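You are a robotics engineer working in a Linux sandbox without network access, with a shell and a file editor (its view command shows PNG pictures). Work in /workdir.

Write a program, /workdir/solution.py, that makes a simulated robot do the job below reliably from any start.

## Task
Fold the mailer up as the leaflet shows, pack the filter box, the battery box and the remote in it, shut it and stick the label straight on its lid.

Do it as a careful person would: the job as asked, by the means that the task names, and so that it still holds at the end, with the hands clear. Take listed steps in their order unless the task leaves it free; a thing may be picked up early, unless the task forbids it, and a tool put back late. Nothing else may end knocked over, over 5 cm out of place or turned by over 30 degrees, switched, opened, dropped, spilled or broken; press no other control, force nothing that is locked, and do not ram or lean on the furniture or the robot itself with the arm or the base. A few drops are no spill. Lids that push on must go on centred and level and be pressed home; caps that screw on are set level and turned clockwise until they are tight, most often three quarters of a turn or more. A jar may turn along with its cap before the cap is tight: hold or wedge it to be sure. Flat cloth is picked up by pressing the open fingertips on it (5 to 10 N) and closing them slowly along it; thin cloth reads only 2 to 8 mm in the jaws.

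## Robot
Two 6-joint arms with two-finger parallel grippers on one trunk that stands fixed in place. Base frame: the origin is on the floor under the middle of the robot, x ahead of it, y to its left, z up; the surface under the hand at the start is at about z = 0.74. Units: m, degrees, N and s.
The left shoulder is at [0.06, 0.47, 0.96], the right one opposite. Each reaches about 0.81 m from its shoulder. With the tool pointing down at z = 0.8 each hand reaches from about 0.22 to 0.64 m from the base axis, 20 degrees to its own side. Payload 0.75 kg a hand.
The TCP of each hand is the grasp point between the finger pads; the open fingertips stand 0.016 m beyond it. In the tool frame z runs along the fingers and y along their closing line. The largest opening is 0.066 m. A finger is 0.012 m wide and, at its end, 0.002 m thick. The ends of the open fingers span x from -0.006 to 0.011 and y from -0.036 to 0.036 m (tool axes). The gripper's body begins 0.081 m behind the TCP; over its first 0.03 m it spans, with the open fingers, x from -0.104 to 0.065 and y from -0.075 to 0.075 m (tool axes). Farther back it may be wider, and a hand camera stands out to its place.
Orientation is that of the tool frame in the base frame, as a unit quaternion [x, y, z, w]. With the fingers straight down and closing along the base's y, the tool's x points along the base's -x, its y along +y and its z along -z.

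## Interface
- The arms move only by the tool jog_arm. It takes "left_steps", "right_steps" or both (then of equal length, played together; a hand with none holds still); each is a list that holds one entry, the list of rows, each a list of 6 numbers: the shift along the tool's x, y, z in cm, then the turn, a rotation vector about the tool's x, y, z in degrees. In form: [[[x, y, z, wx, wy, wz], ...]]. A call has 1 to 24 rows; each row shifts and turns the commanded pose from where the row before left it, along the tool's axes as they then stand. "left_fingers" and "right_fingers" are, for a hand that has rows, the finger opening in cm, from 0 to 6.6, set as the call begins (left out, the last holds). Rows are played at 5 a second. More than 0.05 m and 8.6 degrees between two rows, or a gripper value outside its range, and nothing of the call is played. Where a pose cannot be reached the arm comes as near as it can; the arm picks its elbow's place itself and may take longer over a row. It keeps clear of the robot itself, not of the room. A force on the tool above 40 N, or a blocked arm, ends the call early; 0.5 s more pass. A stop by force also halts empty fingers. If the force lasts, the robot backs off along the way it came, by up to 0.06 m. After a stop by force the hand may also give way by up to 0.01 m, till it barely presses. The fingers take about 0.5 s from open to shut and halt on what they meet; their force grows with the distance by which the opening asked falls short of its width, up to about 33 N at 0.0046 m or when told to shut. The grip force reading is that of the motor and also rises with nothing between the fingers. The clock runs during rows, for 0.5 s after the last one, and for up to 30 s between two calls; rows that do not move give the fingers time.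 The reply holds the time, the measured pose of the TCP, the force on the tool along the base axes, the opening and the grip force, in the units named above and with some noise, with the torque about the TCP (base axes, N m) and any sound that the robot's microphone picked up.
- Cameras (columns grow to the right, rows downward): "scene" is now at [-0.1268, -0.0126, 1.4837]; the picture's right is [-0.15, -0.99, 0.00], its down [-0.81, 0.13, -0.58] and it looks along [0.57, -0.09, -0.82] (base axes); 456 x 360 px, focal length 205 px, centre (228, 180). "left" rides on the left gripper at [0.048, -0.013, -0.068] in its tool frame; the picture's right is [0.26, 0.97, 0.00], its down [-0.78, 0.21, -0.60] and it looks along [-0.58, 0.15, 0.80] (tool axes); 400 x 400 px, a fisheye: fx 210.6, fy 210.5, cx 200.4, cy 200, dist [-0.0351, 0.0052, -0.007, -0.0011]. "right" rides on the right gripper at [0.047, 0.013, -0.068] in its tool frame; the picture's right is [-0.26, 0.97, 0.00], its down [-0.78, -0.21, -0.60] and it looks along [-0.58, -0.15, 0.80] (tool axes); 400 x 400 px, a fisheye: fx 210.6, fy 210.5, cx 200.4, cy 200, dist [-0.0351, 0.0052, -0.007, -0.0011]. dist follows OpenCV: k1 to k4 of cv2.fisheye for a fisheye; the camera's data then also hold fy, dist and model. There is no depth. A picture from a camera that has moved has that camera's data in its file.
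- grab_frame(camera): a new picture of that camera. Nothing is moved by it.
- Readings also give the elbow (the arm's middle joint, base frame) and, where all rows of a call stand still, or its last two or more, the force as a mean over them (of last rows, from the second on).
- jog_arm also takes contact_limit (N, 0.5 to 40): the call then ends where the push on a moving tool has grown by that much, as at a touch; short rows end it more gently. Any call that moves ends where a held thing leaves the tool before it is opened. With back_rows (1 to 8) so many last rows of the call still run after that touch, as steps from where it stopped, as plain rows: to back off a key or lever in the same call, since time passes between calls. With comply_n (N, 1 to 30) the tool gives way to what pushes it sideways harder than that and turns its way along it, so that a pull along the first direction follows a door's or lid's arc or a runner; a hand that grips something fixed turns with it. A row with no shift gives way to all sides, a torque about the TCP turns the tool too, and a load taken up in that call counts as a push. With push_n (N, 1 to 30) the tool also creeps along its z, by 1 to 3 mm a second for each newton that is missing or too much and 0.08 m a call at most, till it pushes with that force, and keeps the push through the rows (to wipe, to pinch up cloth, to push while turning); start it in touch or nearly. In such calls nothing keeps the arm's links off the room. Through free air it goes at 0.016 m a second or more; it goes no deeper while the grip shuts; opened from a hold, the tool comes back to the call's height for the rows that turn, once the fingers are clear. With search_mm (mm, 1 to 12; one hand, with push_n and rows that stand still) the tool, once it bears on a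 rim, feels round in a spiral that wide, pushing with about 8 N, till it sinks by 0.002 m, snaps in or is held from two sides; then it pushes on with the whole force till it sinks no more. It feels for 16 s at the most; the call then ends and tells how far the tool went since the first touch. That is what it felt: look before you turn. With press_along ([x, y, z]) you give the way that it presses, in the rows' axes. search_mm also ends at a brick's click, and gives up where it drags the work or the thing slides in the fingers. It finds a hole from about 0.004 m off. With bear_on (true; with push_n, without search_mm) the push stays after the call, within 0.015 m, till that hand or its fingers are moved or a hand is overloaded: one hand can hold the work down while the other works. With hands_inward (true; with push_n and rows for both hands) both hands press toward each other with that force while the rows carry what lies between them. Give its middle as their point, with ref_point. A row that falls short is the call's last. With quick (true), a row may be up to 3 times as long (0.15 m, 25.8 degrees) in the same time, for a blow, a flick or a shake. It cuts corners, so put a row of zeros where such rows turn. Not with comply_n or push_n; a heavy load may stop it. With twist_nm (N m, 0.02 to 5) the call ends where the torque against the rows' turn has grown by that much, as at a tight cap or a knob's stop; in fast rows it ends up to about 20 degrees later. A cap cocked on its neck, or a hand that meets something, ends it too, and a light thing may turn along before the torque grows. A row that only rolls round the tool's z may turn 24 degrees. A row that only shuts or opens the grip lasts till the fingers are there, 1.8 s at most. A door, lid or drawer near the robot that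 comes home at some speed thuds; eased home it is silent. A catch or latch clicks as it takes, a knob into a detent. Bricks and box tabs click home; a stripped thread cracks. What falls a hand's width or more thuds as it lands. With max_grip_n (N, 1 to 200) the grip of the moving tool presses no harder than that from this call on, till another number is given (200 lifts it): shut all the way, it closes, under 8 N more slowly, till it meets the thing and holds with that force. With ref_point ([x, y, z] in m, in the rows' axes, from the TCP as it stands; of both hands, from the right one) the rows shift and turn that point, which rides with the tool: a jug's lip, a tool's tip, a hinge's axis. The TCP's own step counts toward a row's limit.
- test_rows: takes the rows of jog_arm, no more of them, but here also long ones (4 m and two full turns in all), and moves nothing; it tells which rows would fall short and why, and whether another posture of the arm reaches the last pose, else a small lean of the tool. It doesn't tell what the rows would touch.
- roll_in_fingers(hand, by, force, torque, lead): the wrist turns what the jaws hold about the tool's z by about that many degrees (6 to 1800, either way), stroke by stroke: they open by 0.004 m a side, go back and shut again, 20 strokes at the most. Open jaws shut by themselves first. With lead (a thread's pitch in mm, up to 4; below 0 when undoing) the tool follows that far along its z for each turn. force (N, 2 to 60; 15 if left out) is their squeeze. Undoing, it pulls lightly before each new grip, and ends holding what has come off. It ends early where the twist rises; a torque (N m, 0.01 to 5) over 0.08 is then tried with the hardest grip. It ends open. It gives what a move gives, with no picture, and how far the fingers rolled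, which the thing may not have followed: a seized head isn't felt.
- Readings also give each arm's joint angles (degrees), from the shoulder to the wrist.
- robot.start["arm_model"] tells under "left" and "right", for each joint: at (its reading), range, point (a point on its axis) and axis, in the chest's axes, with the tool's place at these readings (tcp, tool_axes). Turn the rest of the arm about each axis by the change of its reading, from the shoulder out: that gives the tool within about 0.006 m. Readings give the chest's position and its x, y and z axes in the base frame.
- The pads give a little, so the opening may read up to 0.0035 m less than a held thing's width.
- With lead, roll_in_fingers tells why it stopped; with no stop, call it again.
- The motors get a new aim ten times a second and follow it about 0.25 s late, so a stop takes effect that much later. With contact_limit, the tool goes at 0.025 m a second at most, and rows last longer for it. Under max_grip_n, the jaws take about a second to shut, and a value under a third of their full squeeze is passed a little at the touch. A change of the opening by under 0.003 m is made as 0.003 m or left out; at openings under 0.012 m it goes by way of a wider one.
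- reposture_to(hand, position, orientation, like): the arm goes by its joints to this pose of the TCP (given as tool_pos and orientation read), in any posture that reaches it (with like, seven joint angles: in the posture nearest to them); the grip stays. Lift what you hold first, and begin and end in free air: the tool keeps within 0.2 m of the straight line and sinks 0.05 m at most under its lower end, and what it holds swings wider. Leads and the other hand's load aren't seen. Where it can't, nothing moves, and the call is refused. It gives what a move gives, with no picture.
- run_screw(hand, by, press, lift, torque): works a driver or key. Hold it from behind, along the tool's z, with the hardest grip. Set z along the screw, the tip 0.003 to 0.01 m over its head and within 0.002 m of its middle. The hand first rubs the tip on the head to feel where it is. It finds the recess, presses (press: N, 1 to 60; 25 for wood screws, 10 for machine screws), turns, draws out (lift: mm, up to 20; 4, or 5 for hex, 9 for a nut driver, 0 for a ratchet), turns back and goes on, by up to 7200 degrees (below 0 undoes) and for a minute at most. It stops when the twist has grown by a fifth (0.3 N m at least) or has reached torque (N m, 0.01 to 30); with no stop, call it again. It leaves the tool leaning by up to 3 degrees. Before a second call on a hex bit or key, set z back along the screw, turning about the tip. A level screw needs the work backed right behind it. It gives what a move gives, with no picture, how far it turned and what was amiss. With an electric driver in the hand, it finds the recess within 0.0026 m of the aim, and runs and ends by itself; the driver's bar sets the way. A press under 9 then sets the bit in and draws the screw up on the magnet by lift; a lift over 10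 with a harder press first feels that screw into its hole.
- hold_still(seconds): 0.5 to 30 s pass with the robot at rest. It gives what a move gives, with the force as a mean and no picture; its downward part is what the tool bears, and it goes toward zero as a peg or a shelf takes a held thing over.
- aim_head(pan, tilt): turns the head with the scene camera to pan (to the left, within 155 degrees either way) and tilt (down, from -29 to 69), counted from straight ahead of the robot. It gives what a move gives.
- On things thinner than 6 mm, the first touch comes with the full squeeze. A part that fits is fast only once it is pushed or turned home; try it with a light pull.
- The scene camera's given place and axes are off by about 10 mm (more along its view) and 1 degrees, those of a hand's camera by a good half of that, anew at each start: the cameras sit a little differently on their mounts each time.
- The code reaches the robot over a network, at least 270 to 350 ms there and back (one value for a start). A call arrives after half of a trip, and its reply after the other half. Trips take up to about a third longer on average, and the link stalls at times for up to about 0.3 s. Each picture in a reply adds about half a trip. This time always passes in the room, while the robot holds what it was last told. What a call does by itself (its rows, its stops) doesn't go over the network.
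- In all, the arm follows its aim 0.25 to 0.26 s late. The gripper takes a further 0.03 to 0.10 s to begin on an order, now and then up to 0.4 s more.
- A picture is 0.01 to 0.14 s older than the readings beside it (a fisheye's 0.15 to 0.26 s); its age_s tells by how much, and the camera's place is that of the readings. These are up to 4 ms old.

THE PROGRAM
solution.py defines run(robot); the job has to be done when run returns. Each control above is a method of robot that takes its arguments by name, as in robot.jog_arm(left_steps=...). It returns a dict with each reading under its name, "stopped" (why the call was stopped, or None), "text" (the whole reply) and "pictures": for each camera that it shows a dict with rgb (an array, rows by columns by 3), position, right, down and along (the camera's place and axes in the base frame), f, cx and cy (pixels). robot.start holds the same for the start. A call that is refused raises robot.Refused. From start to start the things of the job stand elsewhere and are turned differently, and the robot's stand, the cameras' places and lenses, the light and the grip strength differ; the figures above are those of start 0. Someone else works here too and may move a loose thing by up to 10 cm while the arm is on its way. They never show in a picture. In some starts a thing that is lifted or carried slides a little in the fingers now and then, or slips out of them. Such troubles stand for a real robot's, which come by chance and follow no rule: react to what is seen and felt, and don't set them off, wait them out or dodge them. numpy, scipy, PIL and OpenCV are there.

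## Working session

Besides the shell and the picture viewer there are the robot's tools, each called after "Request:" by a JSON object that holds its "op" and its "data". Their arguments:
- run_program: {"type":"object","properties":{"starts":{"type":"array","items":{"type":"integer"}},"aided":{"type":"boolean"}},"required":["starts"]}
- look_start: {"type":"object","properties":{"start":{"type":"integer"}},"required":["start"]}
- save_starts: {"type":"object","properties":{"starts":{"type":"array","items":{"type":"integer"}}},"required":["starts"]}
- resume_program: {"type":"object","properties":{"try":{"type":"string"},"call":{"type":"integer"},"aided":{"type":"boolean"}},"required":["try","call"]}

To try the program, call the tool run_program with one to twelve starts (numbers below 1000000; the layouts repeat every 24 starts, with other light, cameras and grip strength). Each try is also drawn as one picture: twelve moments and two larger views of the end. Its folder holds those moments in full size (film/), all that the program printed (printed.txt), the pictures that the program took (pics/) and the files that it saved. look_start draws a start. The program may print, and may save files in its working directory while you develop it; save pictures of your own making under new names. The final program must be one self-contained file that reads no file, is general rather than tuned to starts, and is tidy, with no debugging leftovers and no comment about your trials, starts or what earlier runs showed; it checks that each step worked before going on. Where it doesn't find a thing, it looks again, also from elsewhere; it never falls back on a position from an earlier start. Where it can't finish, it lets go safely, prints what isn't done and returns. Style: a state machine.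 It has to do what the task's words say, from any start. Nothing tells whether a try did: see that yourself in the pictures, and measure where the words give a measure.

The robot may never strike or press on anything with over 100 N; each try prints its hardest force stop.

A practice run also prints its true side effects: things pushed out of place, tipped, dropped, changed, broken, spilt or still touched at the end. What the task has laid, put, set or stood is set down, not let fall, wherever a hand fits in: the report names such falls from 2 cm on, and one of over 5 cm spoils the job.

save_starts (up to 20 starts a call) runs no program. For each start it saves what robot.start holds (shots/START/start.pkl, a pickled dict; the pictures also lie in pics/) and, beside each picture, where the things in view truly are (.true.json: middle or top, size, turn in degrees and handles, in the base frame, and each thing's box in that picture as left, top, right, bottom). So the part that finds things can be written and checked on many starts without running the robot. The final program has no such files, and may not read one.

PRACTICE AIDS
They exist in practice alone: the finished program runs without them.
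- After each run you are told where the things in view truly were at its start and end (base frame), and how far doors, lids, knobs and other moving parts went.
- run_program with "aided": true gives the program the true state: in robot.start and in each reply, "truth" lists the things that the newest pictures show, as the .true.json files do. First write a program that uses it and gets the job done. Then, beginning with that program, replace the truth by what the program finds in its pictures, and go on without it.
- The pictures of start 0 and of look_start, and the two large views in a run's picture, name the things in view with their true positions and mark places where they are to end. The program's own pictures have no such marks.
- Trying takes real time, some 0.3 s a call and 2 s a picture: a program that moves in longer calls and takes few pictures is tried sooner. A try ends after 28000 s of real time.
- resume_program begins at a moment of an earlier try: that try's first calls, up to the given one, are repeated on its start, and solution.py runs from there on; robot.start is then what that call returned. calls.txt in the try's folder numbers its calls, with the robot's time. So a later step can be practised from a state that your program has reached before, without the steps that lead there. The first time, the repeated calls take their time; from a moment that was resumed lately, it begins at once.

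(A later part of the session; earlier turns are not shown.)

Request:
{"op": "run_program", "data": {"starts": [51,52,53,61,62,64,69,70]}}

```text
start 51: the program ran to its end; ended at 1397 s after 647 calls; force stops 0; side effects: none; picture: runs/078_start51/film.png
truly, at the start (base frame, m): mailer middle [0.324, -0.023, 0.741], turned -57.0 degrees; filter box middle [0.379, 0.301, 0.756], turned -97.0 degrees; mailer inside top [0.327, -0.02, 0.743], turned -57.0 degrees; battery box middle [0.459, 0.291, 0.756], turned -91.0 degrees; remote middle [0.303, 0.312, 0.756], turned -104.0 degrees; label middle [0.335, -0.422, 0.815], turned -92.0 degrees; mailer left lid wing middle [0.406, 0.151, 0.741], turned to 0.0 degrees (shut 90.0, open 0.0); mailer left back ear middle [0.333, 0.112, 0.741], turned to 0.0 degrees (shut 90.0, open 0.0); order board middle [0.374, 0.302, 0.744], turned -98.0 degrees; mailer lid middle [0.461, 0.068, 0.741], turned to -0.0 degrees (shut 90.0, open 0.0); mailer left wall top middle [0.239, 0.107, 0.741], turned to -0.0 degrees (shut 90.0, open 0.0); mailer left inner wall middle [0.22, 0.135, 0.741], turned to -0.0 degrees (shut 90.0, open 0.0); mailer left outer wall middle [0.258, 0.078, 0.741], turned to -0.0 degrees (shut 90.0, open 0.0); mailer back wall middle [0.394, 0.023, 0.741], turned to -0.0 degrees (shut 90.0, open 0.0); mailer front wall middle [0.255, -0.068, 0.741], turned to 0.0 degrees (shut 90.0, open 0.0); mailer tuck flap middle [0.526, 0.111, 0.741], turned to -0.0 degrees (shut 90.0, open 0.0)
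truly, at the end (base frame, m): label middle [0.373, -0.005, 0.804], turned -78.0 degrees; mailer right wall top middle [0.391, -0.077, 0.805], turned to 80.1 degrees (shut 90.0, open 0.0); mailer left wall top middle [0.355, 0.089, 0.804], turned to 94.1 degrees (shut 90.0, open 0.0); order board middle [0.374, 0.302, 0.744], turned -98.0 degrees; mailer right outer wall middle [0.392, -0.081, 0.773], turned to 89.6 degrees (shut 90.0, open 0.0); mailer right inner wall middle [0.391, -0.074, 0.775], turned to 99.1 degrees (shut 90.0, open 0.0); mailer left outer wall middle [0.354, 0.092, 0.773], turned to 89.6 degrees (shut 90.0, open 0.0); mailer left lid wing middle [0.358, 0.08, 0.779], turned to 94.0 degrees (shut 90.0, open 0.0); mailer left inner wall middle [0.356, 0.085, 0.773], turned to 85.2 degrees (shut 90.0, open 0.0); label feeder middle [0.385, -0.423, 0.777], turned -92.0 degrees; mailer lid middle [0.373, 0.006, 0.802], turned to 91.5 degrees (shut 90.0, open 0.0); mailer back wall middle [0.423, 0.017, 0.773], turned to 91.1 degrees (shut 90.0, open 0.0); mailer front wall middle [0.322, -0.005, 0.773], turned to 89.2 degrees (shut 90.0, open 0.0); mailer leaflet middle [0.776, -0.082, 0.873], turned -84.0 degrees
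truly, parts that move: mailer left lid wing turns from 90 (shut) to 0 (open) degrees: 0 at the start, 0 to 157.9 on the way, 94 at the end; mailer left back ear turns from 90 (shut) to 0 (open) degrees: 0 at the start, -24.1 to 172 on the way, 89.6 at the end; mailer lid turns from 90 (shut) to 0 (open) degrees: -0 at the start, -0.7 to 91.5 on the way, 91.5 at the end; mailer left wall top turns from 90 (shut) to 0 (open) degrees: -0 at the start, -0 to 97.2 on the way, 94.1 at the end; mailer left inner wall turns from 90 (shut) to 0 (open) degrees: -0 at the start, -0 to 110.2 on the way, 85.2 at the end; mailer left outer wall turns from 90 (shut) to 0 (open) degrees: -0 at the start, -0 to 90.7 on the way, 89.6 at the end; mailer back wall turns from 90 (shut) to 0 (open) degrees: -0 at the start, -0 to 139.7 on the way, 91.1 at the end; mailer front wall turns from 90 (shut) to 0 (open) degrees: 0 at the start, 0 to 143 on the way, 89.2 at the end
The mailer is folded, packed, shut and labelled.

start 52: the program ran to its end; ended at 1222 s after 574 calls; force stops 0; side effects: none; picture: runs/078_start52/film.png
truly, at the start (base frame, m): mailer middle [0.355, -0.018, 0.741], turned -63.0 degrees; filter box middle [0.461, 0.346, 0.756], turned 139.0 degrees; mailer inside top [0.359, -0.017, 0.743], turned -63.0 degrees; battery box middle [0.409, 0.286, 0.756], turned 146.0 degrees; remote middle [0.512, 0.404, 0.756], turned 133.0 degrees; label middle [0.3, -0.369, 0.815], turned -98.0 degrees; order board middle [0.465, 0.35, 0.744], turned 139.0 degrees; mailer left lid wing middle [0.456, 0.145, 0.741], turned to 0.0 degrees (shut 90.0, open 0.0); mailer front wall middle [0.281, -0.056, 0.741], turned to 0.0 degrees (shut 90.0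, open 0.0); mailer left front ear middle [0.234, 0.041, 0.741], turned to -0.0 degrees (shut 90.0, open 0.0); mailer left outer wall middle [0.301, 0.089, 0.741], turned to -0.0 degrees (shut 90.0, open 0.0); mailer left back ear middle [0.379, 0.114, 0.741], turned to 0.0 degrees (shut 90.0, open 0.0); mailer right front ear middle [0.331, -0.151, 0.741], turned to -0.0 degrees (shut 90.0, open 0.0); mailer back wall middle [0.429, 0.019, 0.741], turned to -0.0 degrees (shut 90.0, open 0.0); mailer left wall top middle [0.285, 0.12, 0.741], turned to -0.0 degrees (shut 90.0, open 0.0); mailer right outer wall middle [0.409, -0.125, 0.741], turned to -0.0 degrees (shut 90.0, open 0.0)
truly, at the end (base frame, m): mailer middle [0.363, 0.025, 0.741], turned -90.0 degrees; filter box middle [0.359, 0.061, 0.751], turned -180.0 degrees; mailer inside top [0.367, 0.025, 0.743], turned -90.0 degrees; battery box middle [0.409, 0.286, 0.756], turned 146.0 degrees; remote middle [0.512, 0.404, 0.756], turned 133.0 degrees; label middle [0.3, -0.369, 0.815], turned -98.0 degrees; mailer left lid wing middle [0.413, 0.125, 0.854], turned to 0.1 degrees (shut 90.0, open 0.0); mailer right lid wing middle [0.414, -0.075, 0.854], turned to 1.0 degrees (shut 90.0, open 0.0); mailer left wall top middle [0.362, 0.11, 0.805], turned to 79.4 degrees (shut 90.0, open 0.0); mailer right wall top middle [0.363, -0.061, 0.805], turned to 79.9 degrees (shut 90.0, open 0.0); mailer left outer wall middle [0.362, 0.113, 0.773], turned to 89.7 degrees (shut 90.0, open 0.0); mailer right outer wall middle [0.363, -0.064, 0.773], turned to 89.6 degrees (shut 90.0, open 0.0); mailer left inner wall middle [0.362, 0.106, 0.775], turned to 99.8 degrees (shut 90.0, open 0.0); mailer right inner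 wall middle [0.363, -0.057, 0.775], turned to 99.4 degrees (shut 90.0, open 0.0); mailer tuck flap middle [0.413, 0.025, 0.932], turned to 0.1 degrees (shut 90.0, open 0.0); order board middle [0.465, 0.35, 0.744], turned 139.0 degrees
truly, parts that move: mailer left lid wing turns from 90 (shut) to 0 (open) degrees: 0 at the start, 0 to 0.2 on the way, 0.1 at the end; mailer front wall turns from 90 (shut) to 0 (open) degrees: 0 at the start, 0 to 140.2 on the way, 90.5 at the end; mailer left front ear turns from 90 (shut) to 0 (open) degrees: -0 at the start, -21.9 to 172 on the way, 89.8 at the end; mailer left outer wall turns from 90 (shut) to 0 (open) degrees: -0 at the start, -0 to 90.7 on the way, 89.7 at the end; mailer left back ear turns from 90 (shut) to 0 (open) degrees: 0 at the start, -23.8 to 172 on the way, 89.7 at the end; mailer right front ear turns from 90 (shut) to 0 (open) degrees: -0 at the start, -10.9 to 172 on the way, 89.5 at the end; mailer back wall turns from 90 (shut) to 0 (open) degrees: -0 at the start, -0 to 139.6 on the way, 90.1 at the end; mailer left wall top turns from 90 (shut) to 0 (open) degrees: -0 at the start, -0 to 90.6 on the way, 79.4 at the end
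Trying to pick up the battery box: the battery box has been moved.
Trying to pick up the battery box: the battery box was not found.
Trying to pick up the battery box: the battery box was not found.
Trying to pick up the battery box: the battery box was not found.
Trying to pick up the battery box: the battery box has been moved.
Not done: pick up the battery box; pack the battery box; pick up the remote; pack the remote; fold the tuck flap; fold the wings; shut the lid; peel the label off; lay the label on the lid; press the label on

start 53: the program ran to its end; ended at 1583 s after 749 calls; force stops 0; side effects: none; picture: runs/078_start53/film.png
truly, at the start (base frame, m): mailer middle [0.349, -0.001, 0.742], turned -90.0 degrees; filter box middle [0.467, 0.323, 0.756], turned -74.0 degrees; mailer inside top [0.353, -0.001, 0.743], turned -90.0 degrees; battery box middle [0.544, 0.344, 0.757], turned -68.0 degrees; remote middle [0.393, 0.303, 0.757], turned -81.0 degrees; label middle [0.306, -0.354, 0.815], turned -90.0 degrees; mailer left inner wall middle [0.349, 0.188, 0.741], turned to -0.0 degrees (shut 90.0, open 0.0); mailer left wall top middle [0.349, 0.154, 0.742], turned to -0.0 degrees (shut 90.0, open 0.0); order board middle [0.462, 0.322, 0.744], turned -75.0 degrees; mailer left outer wall middle [0.349, 0.119, 0.742], turned to 0.0 degrees (shut 90.0, open 0.0); mailer left back ear middle [0.431, 0.106, 0.741], turned to 0.0 degrees (shut 90.0, open 0.0); mailer front wall middle [0.266, -0.001, 0.742], turned to -0.0 degrees (shut 90.0, open 0.0); mailer left front ear middle [0.268, 0.107, 0.742], turned to -0.0 degrees (shut 90.0, open 0.0); mailer right front ear middle [0.266, -0.108, 0.742], turned to -0.0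 degrees (shut 90.0, open 0.0); mailer right outer wall middle [0.348, -0.121, 0.742], turned to -0.0 degrees (shut 90.0, open 0.0); mailer left lid wing middle [0.513, 0.098, 0.741], turned to 0.0 degrees (shut 90.0, open 0.0)
truly, at the end (base frame, m): mailer middle [0.369, 0.011, 0.741], turned -91.0 degrees; filter box middle [0.469, 0.324, 0.756], turned -74.0 degrees; mailer inside top [0.373, 0.011, 0.743], turned -91.0 degrees; battery box middle [0.546, 0.345, 0.756], turned -67.0 degrees; remote middle [0.395, 0.304, 0.756], turned -81.0 degrees; label middle [0.306, -0.354, 0.815], turned -90.0 degrees; mailer right lid wing middle [0.433, -0.09, 0.853], turned to -1.4 degrees (shut 90.0, open 0.0); mailer left lid wing middle [0.435, 0.111, 0.853], turned to 0.1 degrees (shut 90.0, open 0.0); mailer left wall top middle [0.37, 0.096, 0.805], turned to 76.7 degrees (shut 90.0, open 0.0); mailer right back ear middle [0.423, -0.097, 0.771], turned to -1.0 degrees (shut 90.0, open 0.0); mailer right inner wall middle [0.367, -0.177, 0.744], turned to 1.0 degrees (shut 90.0, open 0.0); mailer right wall top middle [0.367, -0.144, 0.742], turned to 0.9 degrees (shut 90.0, open 0.0); mailer left outer wall middle [0.37, 0.1, 0.773], turned to 89.7 degrees (shut 90.0, open 0.0); mailer left back ear middle [0.403, 0.096, 0.774], turned to 89.5 degrees (shut 90.0, open 0.0); mailer left inner wall middle [0.37, 0.093, 0.775], turned to 102.5 degrees (shut 90.0, open 0.0); mailer tuck flap middle [0.443, 0.01, 0.931], turned to -0.0 degrees (shut 90.0, open 0.0)
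truly, parts that move: mailer left inner wall turns from 90 (shut) to 0 (open) degrees: -0 at the start, -0.1 to 110.5 on the way, 102.5 at the end; mailer left wall top turns from 90 (shut) to 0 (open) degrees: -0 at the start, -0.1 to 83.2 on the way, 76.7 at the end; mailer left outer wall turns from 90 (shut) to 0 (open) degrees: 0 at the start, -0.4 to 90.6 on the way, 89.7 at the end; mailer left back ear turns from 90 (shut) to 0 (open) degrees: 0 at the start, -19.3 to 172 on the way, 89.5 at the end; mailer front wall turns from 90 (shut) to 0 (open) degrees: -0 at the start, -0 to 137.6 on the way, 91.2 at the end; mailer left front ear turns from 90 (shut) to 0 (open) degrees: -0 at the start, -19.5 to 172 on the way, 89.5 at the end; mailer right front ear turns from 90 (shut) to 0 (open) degrees: -0 at the start, -5.7 to -0 on the way, -0.9 at the end; mailer right outer wall turns from 90 (shut) to 0 (open) degrees: -0 at the start, -0 to 2.6 on the way, 0.8 at the end
Trying to roll the left wall in: the left wall did not click home.
Trying to roll the left wall in: the left wall did not click home.
Trying to roll the left wall in: the left wall did not click home.
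Trying to roll the left wall in: the left wall did not click home.
Trying to roll the left wall in: the left wall did not click home.
Not done: roll the left wall in; fold the right back ear; fold the right front ear; raise the right wall; roll the right wall in; pick up the filter box; pack the filter box; pick up the battery box; pack the battery box; pick up the remote; pack the remote; fold the tuck flap; fold the wings; shut the lid; peel the label off; lay the label on the lid; press the label on

start 61: the program ran to its end; ended at 1489 s after 699 calls; force stops 0; side effects: none; picture: runs/078_start61/film.png
truly, at the start (base frame, m): mailer middle [0.351, -0.056, 0.741], turned -53.0 degrees; filter box middle [0.434, 0.244, 0.756], turned 97.0 degrees; mailer inside top [0.354, -0.054, 0.743], turned -53.0 degrees; battery box middle [0.355, 0.234, 0.756], turned 104.0 degrees; remote middle [0.511, 0.253, 0.756], turned 91.0 degrees; label middle [0.34, -0.462, 0.815], turned -106.0 degrees; mailer right outer wall middle [0.423, -0.153, 0.741], turned to -0.0 degrees (shut 90.0, open 0.0); mailer right front ear middle [0.35, -0.191, 0.741], turned to -0.0 degrees (shut 90.0, open 0.0); mailer right wall top middle [0.443, -0.18, 0.741], turned to -0.0 degrees (shut 90.0, open 0.0); mailer left back ear middle [0.351, 0.078, 0.741], turned to 0.0 degrees (shut 90.0, open 0.0); mailer right inner wall middle [0.464, -0.208, 0.741], turned to -0.0 degrees (shut 90.0, open 0.0); mailer left lid wing middle [0.422, 0.122, 0.741], turned to 0.0 degrees (shut 90.0, open 0.0); mailer left wall top middle [0.258, 0.067, 0.741], turned to -0.0 degrees (shut 90.0, open 0.0); mailer left inner wall middle [0.237, 0.095, 0.741], turned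 to -0.0 degrees (shut 90.0, open 0.0); mailer left outer wall middle [0.279, 0.04, 0.741], turned to -0.0 degrees (shut 90.0, open 0.0); mailer front wall middle [0.284, -0.106, 0.741], turned to 0.0 degrees (shut 90.0, open 0.0)
truly, at the end (base frame, m): label middle [0.374, -0.006, 0.804], turned -76.0 degrees; mailer right wall top middle [0.392, -0.075, 0.805], turned to 81.8 degrees (shut 90.0, open 0.0); order board middle [0.439, 0.246, 0.744], turned 96.0 degrees; mailer left wall top middle [0.349, 0.09, 0.804], turned to 94.6 degrees (shut 90.0, open 0.0); mailer right outer wall middle [0.393, -0.078, 0.773], turned to 89.6 degrees (shut 90.0, open 0.0); mailer right inner wall middle [0.391, -0.071, 0.775], turned to 97.5 degrees (shut 90.0, open 0.0); mailer left outer wall middle [0.349, 0.093, 0.773], turned to 89.6 degrees (shut 90.0, open 0.0); mailer left lid wing middle [0.353, 0.081, 0.779], turned to 92.7 degrees (shut 90.0, open 0.0); mailer left inner wall middle [0.35, 0.086, 0.773], turned to 84.7 degrees (shut 90.0, open 0.0); mailer lid middle [0.371, 0.008, 0.802], turned to 91.5 degrees (shut 90.0, open 0.0); mailer front wall middle [0.321, -0.006, 0.773], turned to 89.2 degrees (shut 90.0, open 0.0); mailer back wall middle [0.42, 0.02, 0.773], turned to 91.2 degrees (shut 90.0, open 0.0); label feeder middle [0.387, -0.475, 0.777], turned -107.0 degrees; mailer leaflet middle [0.772, -0.144, 0.873], turned -102.0 degrees
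truly, parts that move: mailer right outer wall turns from 90 (shut) to 0 (open) degrees: -0 at the start, -0 to 90.7 on the way, 89.6 at the end; mailer right front ear turns from 90 (shut) to 0 (open) degrees: -0 at the start, -14 to 172 on the way, 89.5 at the end; mailer right wall top turns from 90 (shut) to 0 (open) degrees: -0 at the start, -0 to 98.7 on the way, 81.8 at the end; mailer left back ear turns from 90 (shut) to 0 (open) degrees: 0 at the start, -24.1 to 172 on the way, 89.5 at the end; mailer right inner wall turns from 90 (shut) to 0 (open) degrees: -0 at the start, -0 to 99.5 on the way, 97.5 at the end; mailer left lid wing turns from 90 (shut) to 0 (open) degrees: 0 at the start, 0 to 158.5 on the way, 92.7 at the end; mailer left wall top turns from 90 (shut) to 0 (open) degrees: -0 at the start, -0 to 94.9 on the way, 94.6 at the end; mailer left inner wall turns from 90 (shut) to 0 (open) degrees: -0 at the start, -0 to 103 on the way, 84.7 at the end
The mailer is folded, packed, shut and labelled.

start 62: the program ran to its end; ended at 1527 s after 690 calls; force stops 0; side effects: none; picture: runs/078_start62/film.png
truly, at the start (base frame, m): mailer middle [0.35, -0.061, 0.741], turned -71.0 degrees; filter box middle [0.363, 0.312, 0.756], turned -104.0 degrees; mailer inside top [0.354, -0.06, 0.743], turned -71.0 degrees; battery box middle [0.44, 0.293, 0.756], turned -97.0 degrees; remote middle [0.288, 0.331, 0.756], turned -110.0 degrees; label middle [0.325, -0.332, 0.815], turned -107.0 degrees; mailer front wall middle [0.272, -0.087, 0.741], turned to 0.0 degrees (shut 90.0, open 0.0); mailer right outer wall middle [0.389, -0.175, 0.741], turned to -0.0 degrees (shut 90.0, open 0.0); mailer right front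 ear middle [0.307, -0.189, 0.741], turned to -0.0 degrees (shut 90.0, open 0.0); mailer left inner wall middle [0.29, 0.118, 0.741], turned to -0.0 degrees (shut 90.0, open 0.0); order board middle [0.358, 0.313, 0.744], turned -104.0 degrees; mailer back wall middle [0.429, -0.034, 0.741], turned to -0.0 degrees (shut 90.0, open 0.0); mailer left back ear middle [0.393, 0.067, 0.741], turned to 0.0 degrees (shut 90.0, open 0.0); mailer left wall top middle [0.301, 0.086, 0.741], turned to -0.0 degrees (shut 90.0, open 0.0); mailer right wall top middle [0.4, -0.208, 0.741], turned to -0.0 degrees (shut 90.0, open 0.0); mailer right back ear middle [0.462, -0.137, 0.741], turned to 0.0 degrees (shut 90.0, open 0.0)
truly, at the end (base frame, m): label middle [0.372, -0.022, 0.804], turned -76.0 degrees; mailer right wall top middle [0.391, -0.089, 0.805], turned to 79.8 degrees (shut 90.0, open 0.0); label feeder middle [0.372, -0.346, 0.777], turned -107.0 degrees; mailer left wall top middle [0.349, 0.076, 0.805], turned to 80.3 degrees (shut 90.0, open 0.0); mailer right outer wall middle [0.392, -0.092, 0.773], turned to 89.7 degrees (shut 90.0, open 0.0); mailer right inner wall middle [0.39, -0.085, 0.775], turned to 99.5 degrees (shut 90.0, open 0.0); order board middle [0.358, 0.313, 0.744], turned -104.0 degrees; mailer left outer wall middle [0.348, 0.08, 0.773], turned to 89.6 degrees (shut 90.0, open 0.0); mailer left inner wall middle [0.35, 0.073, 0.775], turned to 99.0 degrees (shut 90.0, open 0.0); mailer lid middle [0.37, -0.006, 0.802], turned to 91.5 degrees (shut 90.0, open 0.0); mailer front wall middle [0.32, -0.019, 0.773], turned to 89.2 degrees (shut 90.0, open 0.0); mailer back wall middle [0.419, 0.006, 0.773], turned to 91.1 degrees (shut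 90.0, open 0.0)
truly, parts that move: mailer front wall turns from 90 (shut) to 0 (open) degrees: 0 at the start, 0 to 137.3 on the way, 89.2 at the end; mailer right outer wall turns from 90 (shut) to 0 (open) degrees: -0 at the start, -0 to 90.7 on the way, 89.7 at the end; mailer right front ear turns from 90 (shut) to 0 (open) degrees: -0 at the start, -5 to 172 on the way, 89.7 at the end; mailer left inner wall turns from 90 (shut) to 0 (open) degrees: -0 at the start, -0 to 111.5 on the way, 99 at the end; mailer back wall turns from 90 (shut) to 0 (open) degrees: -0 at the start, -0 to 139.4 on the way, 91.1 at the end; mailer left back ear turns from 90 (shut) to 0 (open) degrees: 0 at the start, -24.4 to 172 on the way, 89.6 at the end; mailer left wall top turns from 90 (shut) to 0 (open) degrees: -0 at the start, -0 to 82.5 on the way, 80.3 at the end; mailer right wall top turns from 90 (shut) to 0 (open) degrees: -0 at the start, -0 to 98.9 on the way, 79.8 at the end
The mailer is folded, packed, shut and labelled.

start 64: the program ran to its end; ended at 1432 s after 651 calls; force stops 0; side effects: none; picture: runs/078_start64/film.png
truly, at the start (base frame, m): mailer middle [0.329, 0.024, 0.741], turned -93.0 degrees; filter box middle [0.383, 0.342, 0.756], turned -105.0 degrees; mailer inside top [0.333, 0.024, 0.743], turned -93.0 degrees; battery box middle [0.46, 0.321, 0.756], turned -98.0 degrees; remote middle [0.309, 0.361, 0.756], turned -111.0 degrees; label middle [0.335, -0.388, 0.815], turned -80.0 degrees; order board middle [0.378, 0.343, 0.744], turned -105.0 degrees; mailer front wall middle [0.247, 0.029, 0.741], turned to 0.0 degrees (shut 90.0, open 0.0); mailer right front ear middle [0.241, -0.079, 0.741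], turned to -0.0 degrees (shut 90.0, open 0.0); mailer right outer wall middle [0.322, -0.096, 0.741], turned to -0.0 degrees (shut 90.0, open 0.0); mailer right wall top middle [0.32, -0.131, 0.741], turned to -0.0 degrees (shut 90.0, open 0.0); mailer back wall middle [0.412, 0.019, 0.741], turned to -0.0 degrees (shut 90.0, open 0.0); mailer left inner wall middle [0.34, 0.212, 0.741], turned to -0.0 degrees (shut 90.0, open 0.0); mailer left front ear middle [0.254, 0.136, 0.741], turned to -0.0 degrees (shut 90.0, open 0.0); mailer right back ear middle [0.404, -0.088, 0.741], turned to 0.0 degrees (shut 90.0, open 0.0); mailer left outer wall middle [0.336, 0.144, 0.741], turned to -0.0 degrees (shut 90.0, open 0.0)
truly, at the end (base frame, m): label middle [0.363, -0.014, 0.804], turned -74.0 degrees; mailer right wall top middle [0.382, -0.082, 0.805], turned to 80.0 degrees (shut 90.0, open 0.0); mailer left wall top middle [0.34, 0.083, 0.805], turned to 79.7 degrees (shut 90.0, open 0.0); mailer right outer wall middle [0.383, -0.086, 0.773], turned to 89.7 degrees (shut 90.0, open 0.0); label feeder middle [0.385, -0.377, 0.777], turned -83.0 degrees; mailer right inner wall middle [0.381, -0.079, 0.775], turned to 99.3 degrees (shut 90.0, open 0.0); mailer left outer wall middle [0.339, 0.086, 0.773], turned to 89.6 degrees (shut 90.0, open 0.0); mailer left inner wall middle [0.34, 0.079, 0.775], turned to 99.5 degrees (shut 90.0, open 0.0); order board middle [0.379, 0.343, 0.744], turned -105.0 degrees; mailer lid middle [0.361, 0.0, 0.802], turned to 91.5 degrees (shut 90.0, open 0.0); mailer back wall middle [0.41, 0.013, 0.773], turned to 91.1 degrees (shut 90.0, open 0.0); mailer front wall middle [0.31, -0.013, 0.773], turned to 89.2 degrees (shut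 90.0, open 0.0); mailer leaflet middle [0.757, 0.036, 0.873], turned -79.0 degrees
truly, parts that move: mailer front wall turns from 90 (shut) to 0 (open) degrees: 0 at the start, 0 to 141.6 on the way, 89.2 at the end; mailer right front ear turns from 90 (shut) to 0 (open) degrees: -0 at the start, -13.8 to 172 on the way, 89.7 at the end; mailer right outer wall turns from 90 (shut) to 0 (open) degrees: -0 at the start, -0 to 90.7 on the way, 89.7 at the end; mailer right wall top turns from 90 (shut) to 0 (open) degrees: -0 at the start, -0 to 98.6 on the way, 80 at the end; mailer back wall turns from 90 (shut) to 0 (open) degrees: -0 at the start, -0 to 138.6 on the way, 91.1 at the end; mailer left inner wall turns from 90 (shut) to 0 (open) degrees: -0 at the start, -0 to 110.5 on the way, 99.5 at the end; mailer left front ear turns from 90 (shut) to 0 (open) degrees: -0 at the start, -30.7 to 172 on the way, 89.5 at the end; mailer right back ear turns from 90 (shut) to 0 (open) degrees: 0 at the start, -1.2 to 172 on the way, 89.8 at the end
The mailer is folded, packed, shut and labelled.

start 69: the program ran to its end; ended at 1496 s after 675 calls; force stops 0; side effects: none; picture: runs/078_start69/film.png
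truly, at the start (base frame, m): mailer middle [0.301, -0.033, 0.741], turned -125.0 degrees; filter box middle [0.402, 0.295, 0.756], turned 59.0 degrees; mailer inside top [0.305, -0.035, 0.743], turned -125.0 degrees; battery box middle [0.334, 0.337, 0.756], turned 66.0 degrees; remote middle [0.468, 0.256, 0.756], turned 53.0 degrees; label middle [0.323, -0.404, 0.815], turned -125.0 degrees; mailer back wall middle [0.369, -0.081, 0.741], turned to -0.0 degrees (shut 90.0, open 0.0); order board middle [0.406, 0.293, 0.744], turned 59.0 degrees; mailer left back ear middle [0.43, 0.007, 0.741], turned to 0.0 degrees (shut 90.0, open 0.0); mailer lid middle [0.435, -0.128, 0.741], turned to -0.0 degrees (shut 90.0, open 0.0); mailer right back ear middle [0.305, -0.168, 0.741], turned to 0.0 degrees (shut 90.0, open 0.0); mailer left outer wall middle [0.371, 0.065, 0.741], turned to -0.0 degrees (shut 90.0, open 0.0); mailer left inner wall middle [0.411, 0.121, 0.741], turned to -0.0 degrees (shut 90.0, open 0.0); mailer left lid wing middle [0.493, -0.047, 0.741], turned to 0.0 degrees (shut 90.0, open 0.0); mailer front wall middle [0.234, 0.015, 0.741], turned to 0.0 degrees (shut 90.0, open 0.0); mailer right outer wall middle [0.232, -0.131, 0.741], turned to -0.0 degrees (shut 90.0, open 0.0)
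truly, at the end (base frame, m): label middle [0.37, -0.01, 0.804], turned -75.0 degrees; mailer right wall top middle [0.394, -0.082, 0.805], turned to 82.0 degrees (shut 90.0, open 0.0); order board middle [0.406, 0.293, 0.744], turned 59.0 degrees; mailer left wall top middle [0.349, 0.083, 0.805], turned to 80.8 degrees (shut 90.0, open 0.0); mailer right outer wall middle [0.395, -0.085, 0.773], turned to 89.6 degrees (shut 90.0, open 0.0); mailer right inner wall middle [0.393, -0.078, 0.775], turned to 97.3 degrees (shut 90.0, open 0.0); mailer left outer wall middle [0.348, 0.086, 0.773], turned to 89.6 degrees (shut 90.0, open 0.0); mailer left inner wall middle [0.35, 0.079, 0.775], turned to 98.5 degrees (shut 90.0, open 0.0); mailer lid middle [0.372, 0.001, 0.802], turned to 91.5 degrees (shut 90.0, open 0.0); label feeder middle [0.363, -0.431, 0.777], turned -125.0 degrees; mailer front wall middle [0.321, -0.013, 0.773], turned to 89.2 degrees (shut 90.0, open 0.0); mailer back wall middle [0.42, 0.014, 0.773], turned to 91.1 degrees (shut 90.0, open 0.0); mailer leaflet middle [0.747, -0.013, 0.873], turned -78.0 degrees
truly, parts that move: mailer back wall turns from 90 (shut) to 0 (open) degrees: -0 at the start, -0 to 139.3 on the way, 91.1 at the end; mailer left back ear turns from 90 (shut) to 0 (open) degrees: 0 at the start, -22.5 to 172 on the way, 89.5 at the end; mailer lid turns from 90 (shut) to 0 (open) degrees: -0 at the start, -0.9 to 91.5 on the way, 91.5 at the end; mailer right back ear turns from 90 (shut) to 0 (open) degrees: 0 at the start, -1.2 to 172 on the way, 89.5 at the end; mailer left outer wall turns from 90 (shut) to 0 (open) degrees: -0 at the start, -0 to 90.7 on the way, 89.6 at the end; mailer left inner wall turns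 from 90 (shut) to 0 (open) degrees: -0 at the start, -0 to 103.9 on the way, 98.5 at the end; mailer left lid wing turns from 90 (shut) to 0 (open) degrees: 0 at the start, 0 to 155.2 on the way, 90.1 at the end; mailer front wall turns from 90 (shut) to 0 (open) degrees: 0 at the start, 0 to 140.2 on the way, 89.2 at the end
The mailer is folded, packed, shut and labelled.

start 70: the program ran to its end; ended at 1388 s after 634 calls; force stops 0; side effects: none; picture: runs/078_start70/film.png
truly, at the start (base frame, m): mailer middle [0.361, -0.007, 0.741], turned -87.0 degrees; filter box middle [0.445, 0.322, 0.756], turned -89.0 degrees; mailer inside top [0.365, -0.007, 0.743], turned -87.0 degrees; battery box middle [0.525, 0.322, 0.756], turned -83.0 degrees; remote middle [0.368, 0.321, 0.756], turned -96.0 degrees; label middle [0.338, -0.363, 0.815], turned -108.0 degrees; mailer front wall middle [0.278, -0.011, 0.741], turned to 0.0 degrees (shut 90.0, open 0.0); mailer right front ear middle [0.284, -0.118, 0.741], turned to -0.0 degrees (shut 90.0, open 0.0); mailer right outer wall middle [0.366, -0.127, 0.741], turned to -0.0 degrees (shut 90.0, open 0.0); mailer right wall top middle [0.368, -0.162, 0.741], turned to -0.0 degrees (shut 90.0, open 0.0); mailer right inner wall middle [0.369, -0.195, 0.741], turned to -0.0 degrees (shut 90.0, open 0.0); mailer left front ear middle [0.274, 0.097, 0.741], turned to -0.0 degrees (shut 90.0, open 0.0); mailer back wall middle [0.444, -0.003, 0.741], turned to -0.0 degrees (shut 90.0, open 0.0); mailer right back ear middle [0.447, -0.111, 0.741], turned to 0.0 degrees (shut 90.0, open 0.0); mailer left outer wall middle [0.355, 0.113, 0.741], turned to -0.0 degrees (shut 90.0, open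 0.0); mailer left inner wall middle [0.352, 0.182, 0.741], turned to -0.0 degrees (shut 90.0, open 0.0)
truly, at the end (base frame, m): label middle [0.371, -0.01, 0.804], turned -76.0 degrees; mailer right wall top middle [0.389, -0.077, 0.805], turned to 80.0 degrees (shut 90.0, open 0.0); mailer left wall top middle [0.348, 0.088, 0.805], turned to 87.9 degrees (shut 90.0, open 0.0); mailer right outer wall middle [0.389, -0.081, 0.773], turned to 89.7 degrees (shut 90.0, open 0.0); mailer right inner wall middle [0.388, -0.074, 0.775], turned to 99.2 degrees (shut 90.0, open 0.0); order board middle [0.439, 0.322, 0.744], turned -90.0 degrees; mailer left outer wall middle [0.348, 0.091, 0.773], turned to 89.6 degrees (shut 90.0, open 0.0); mailer left inner wall middle [0.349, 0.084, 0.774], turned to 91.4 degrees (shut 90.0, open 0.0); label feeder middle [0.384, -0.378, 0.777], turned -109.0 degrees; mailer lid middle [0.369, 0.005, 0.802], turned to 91.5 degrees (shut 90.0, open 0.0); mailer back wall middle [0.418, 0.017, 0.773], turned to 91.1 degrees (shut 90.0, open 0.0); mailer front wall middle [0.318, -0.007, 0.773], turned to 89.2 degrees (shut 90.0, open 0.0); mailer leaflet middle [0.794, 0.088, 0.873], turned -97.0 degrees
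truly, parts that move: mailer front wall turns from 90 (shut) to 0 (open) degrees: 0 at the start, 0 to 138.8 on the way, 89.2 at the end; mailer right front ear turns from 90 (shut) to 0 (open) degrees: -0 at the start, -7.9 to 172 on the way, 89.7 at the end; mailer right outer wall turns from 90 (shut) to 0 (open) degrees: -0 at the start, -0 to 90.7 on the way, 89.7 at the end; mailer right wall top turns from 90 (shut) to 0 (open) degrees: -0 at the start, -0 to 99 on the way, 80 at the end; mailer right inner wall turns from 90 (shut) to 0 (open) degrees: -0 at the start, -0 to 110 on the way, 99.2 at the end; mailer left front ear turns from 90 (shut) to 0 (open) degrees: -0 at the start, -20.8 to 172 on the way, 89.7 at the end; mailer back wall turns from 90 (shut) to 0 (open) degrees: -0 at the start, -0 to 139.8 on the way, 91.1 at the end; mailer right back ear turns from 90 (shut) to 0 (open) degrees: 0 at the start, -1.3 to 172 on the way, 89.8 at the end
The mailer is folded, packed, shut and labelled.
```

```bash
cd /workdir; grep "" runs/077_start*/printed.txt | sed 's/runs.077_start//; s/.printed.txt//' | cut -c1-190
```

```text
grep: runs/077_start*/printed.txt: No such file or directory
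```

```bash
cd /workdir && ls && ls runs | tail -12 && wc -l src/*.py && cat runs/078_start52/printed.txt && cat runs/078_start53/printed.txt
```

```text
dev
keep
pics
runs
shots
solution.py
src
start0
tools
viz
076_start38
076_start41
076_start42
076_start45
078_start51
078_start52
078_start53
078_start61
078_start62
078_start64
078_start69
078_start70
  128 src/1_geometry.py
  287 src/2_arms.py
  114 src/3_mailer.py
  411 src/4_vision.py
  127 src/5_things.py
  205 src/6_bench.py
  515 src/7_job.py
 1787 total
Trying to pick up the battery box: the battery box has been moved.
Trying to pick up the battery box: the battery box was not found.
Trying to pick up the battery box: the battery box was not found.
Trying to pick up the battery box: the battery box was not found.
Trying to pick up the battery box: the battery box has been moved.
Not done: pick up the battery box; pack the battery box; pick up the remote; pack the remote; fold the tuck flap; fold the wings; shut the lid; peel the label off; lay the label on the lid; press the label on
Trying to roll the left wall in: the left wall did not click home.
Trying to roll the left wall in: the left wall did not click home.
Trying to roll the left wall in: the left wall did not click home.
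Trying to roll the left wall in: the left wall did not click home.
Trying to roll the left wall in: the left wall did not click home.
Not done: roll the left wall in; fold the right back ear; fold the right front ear; raise the right wall; roll the right wall in; pick up the filter box; pack the filter box; pick up the battery box; pack the battery box; pick up the remote; pack the remote; fold the tuck flap; fold the wings; shut the lid; peel the label off; lay the label on the lid; press the label on
```

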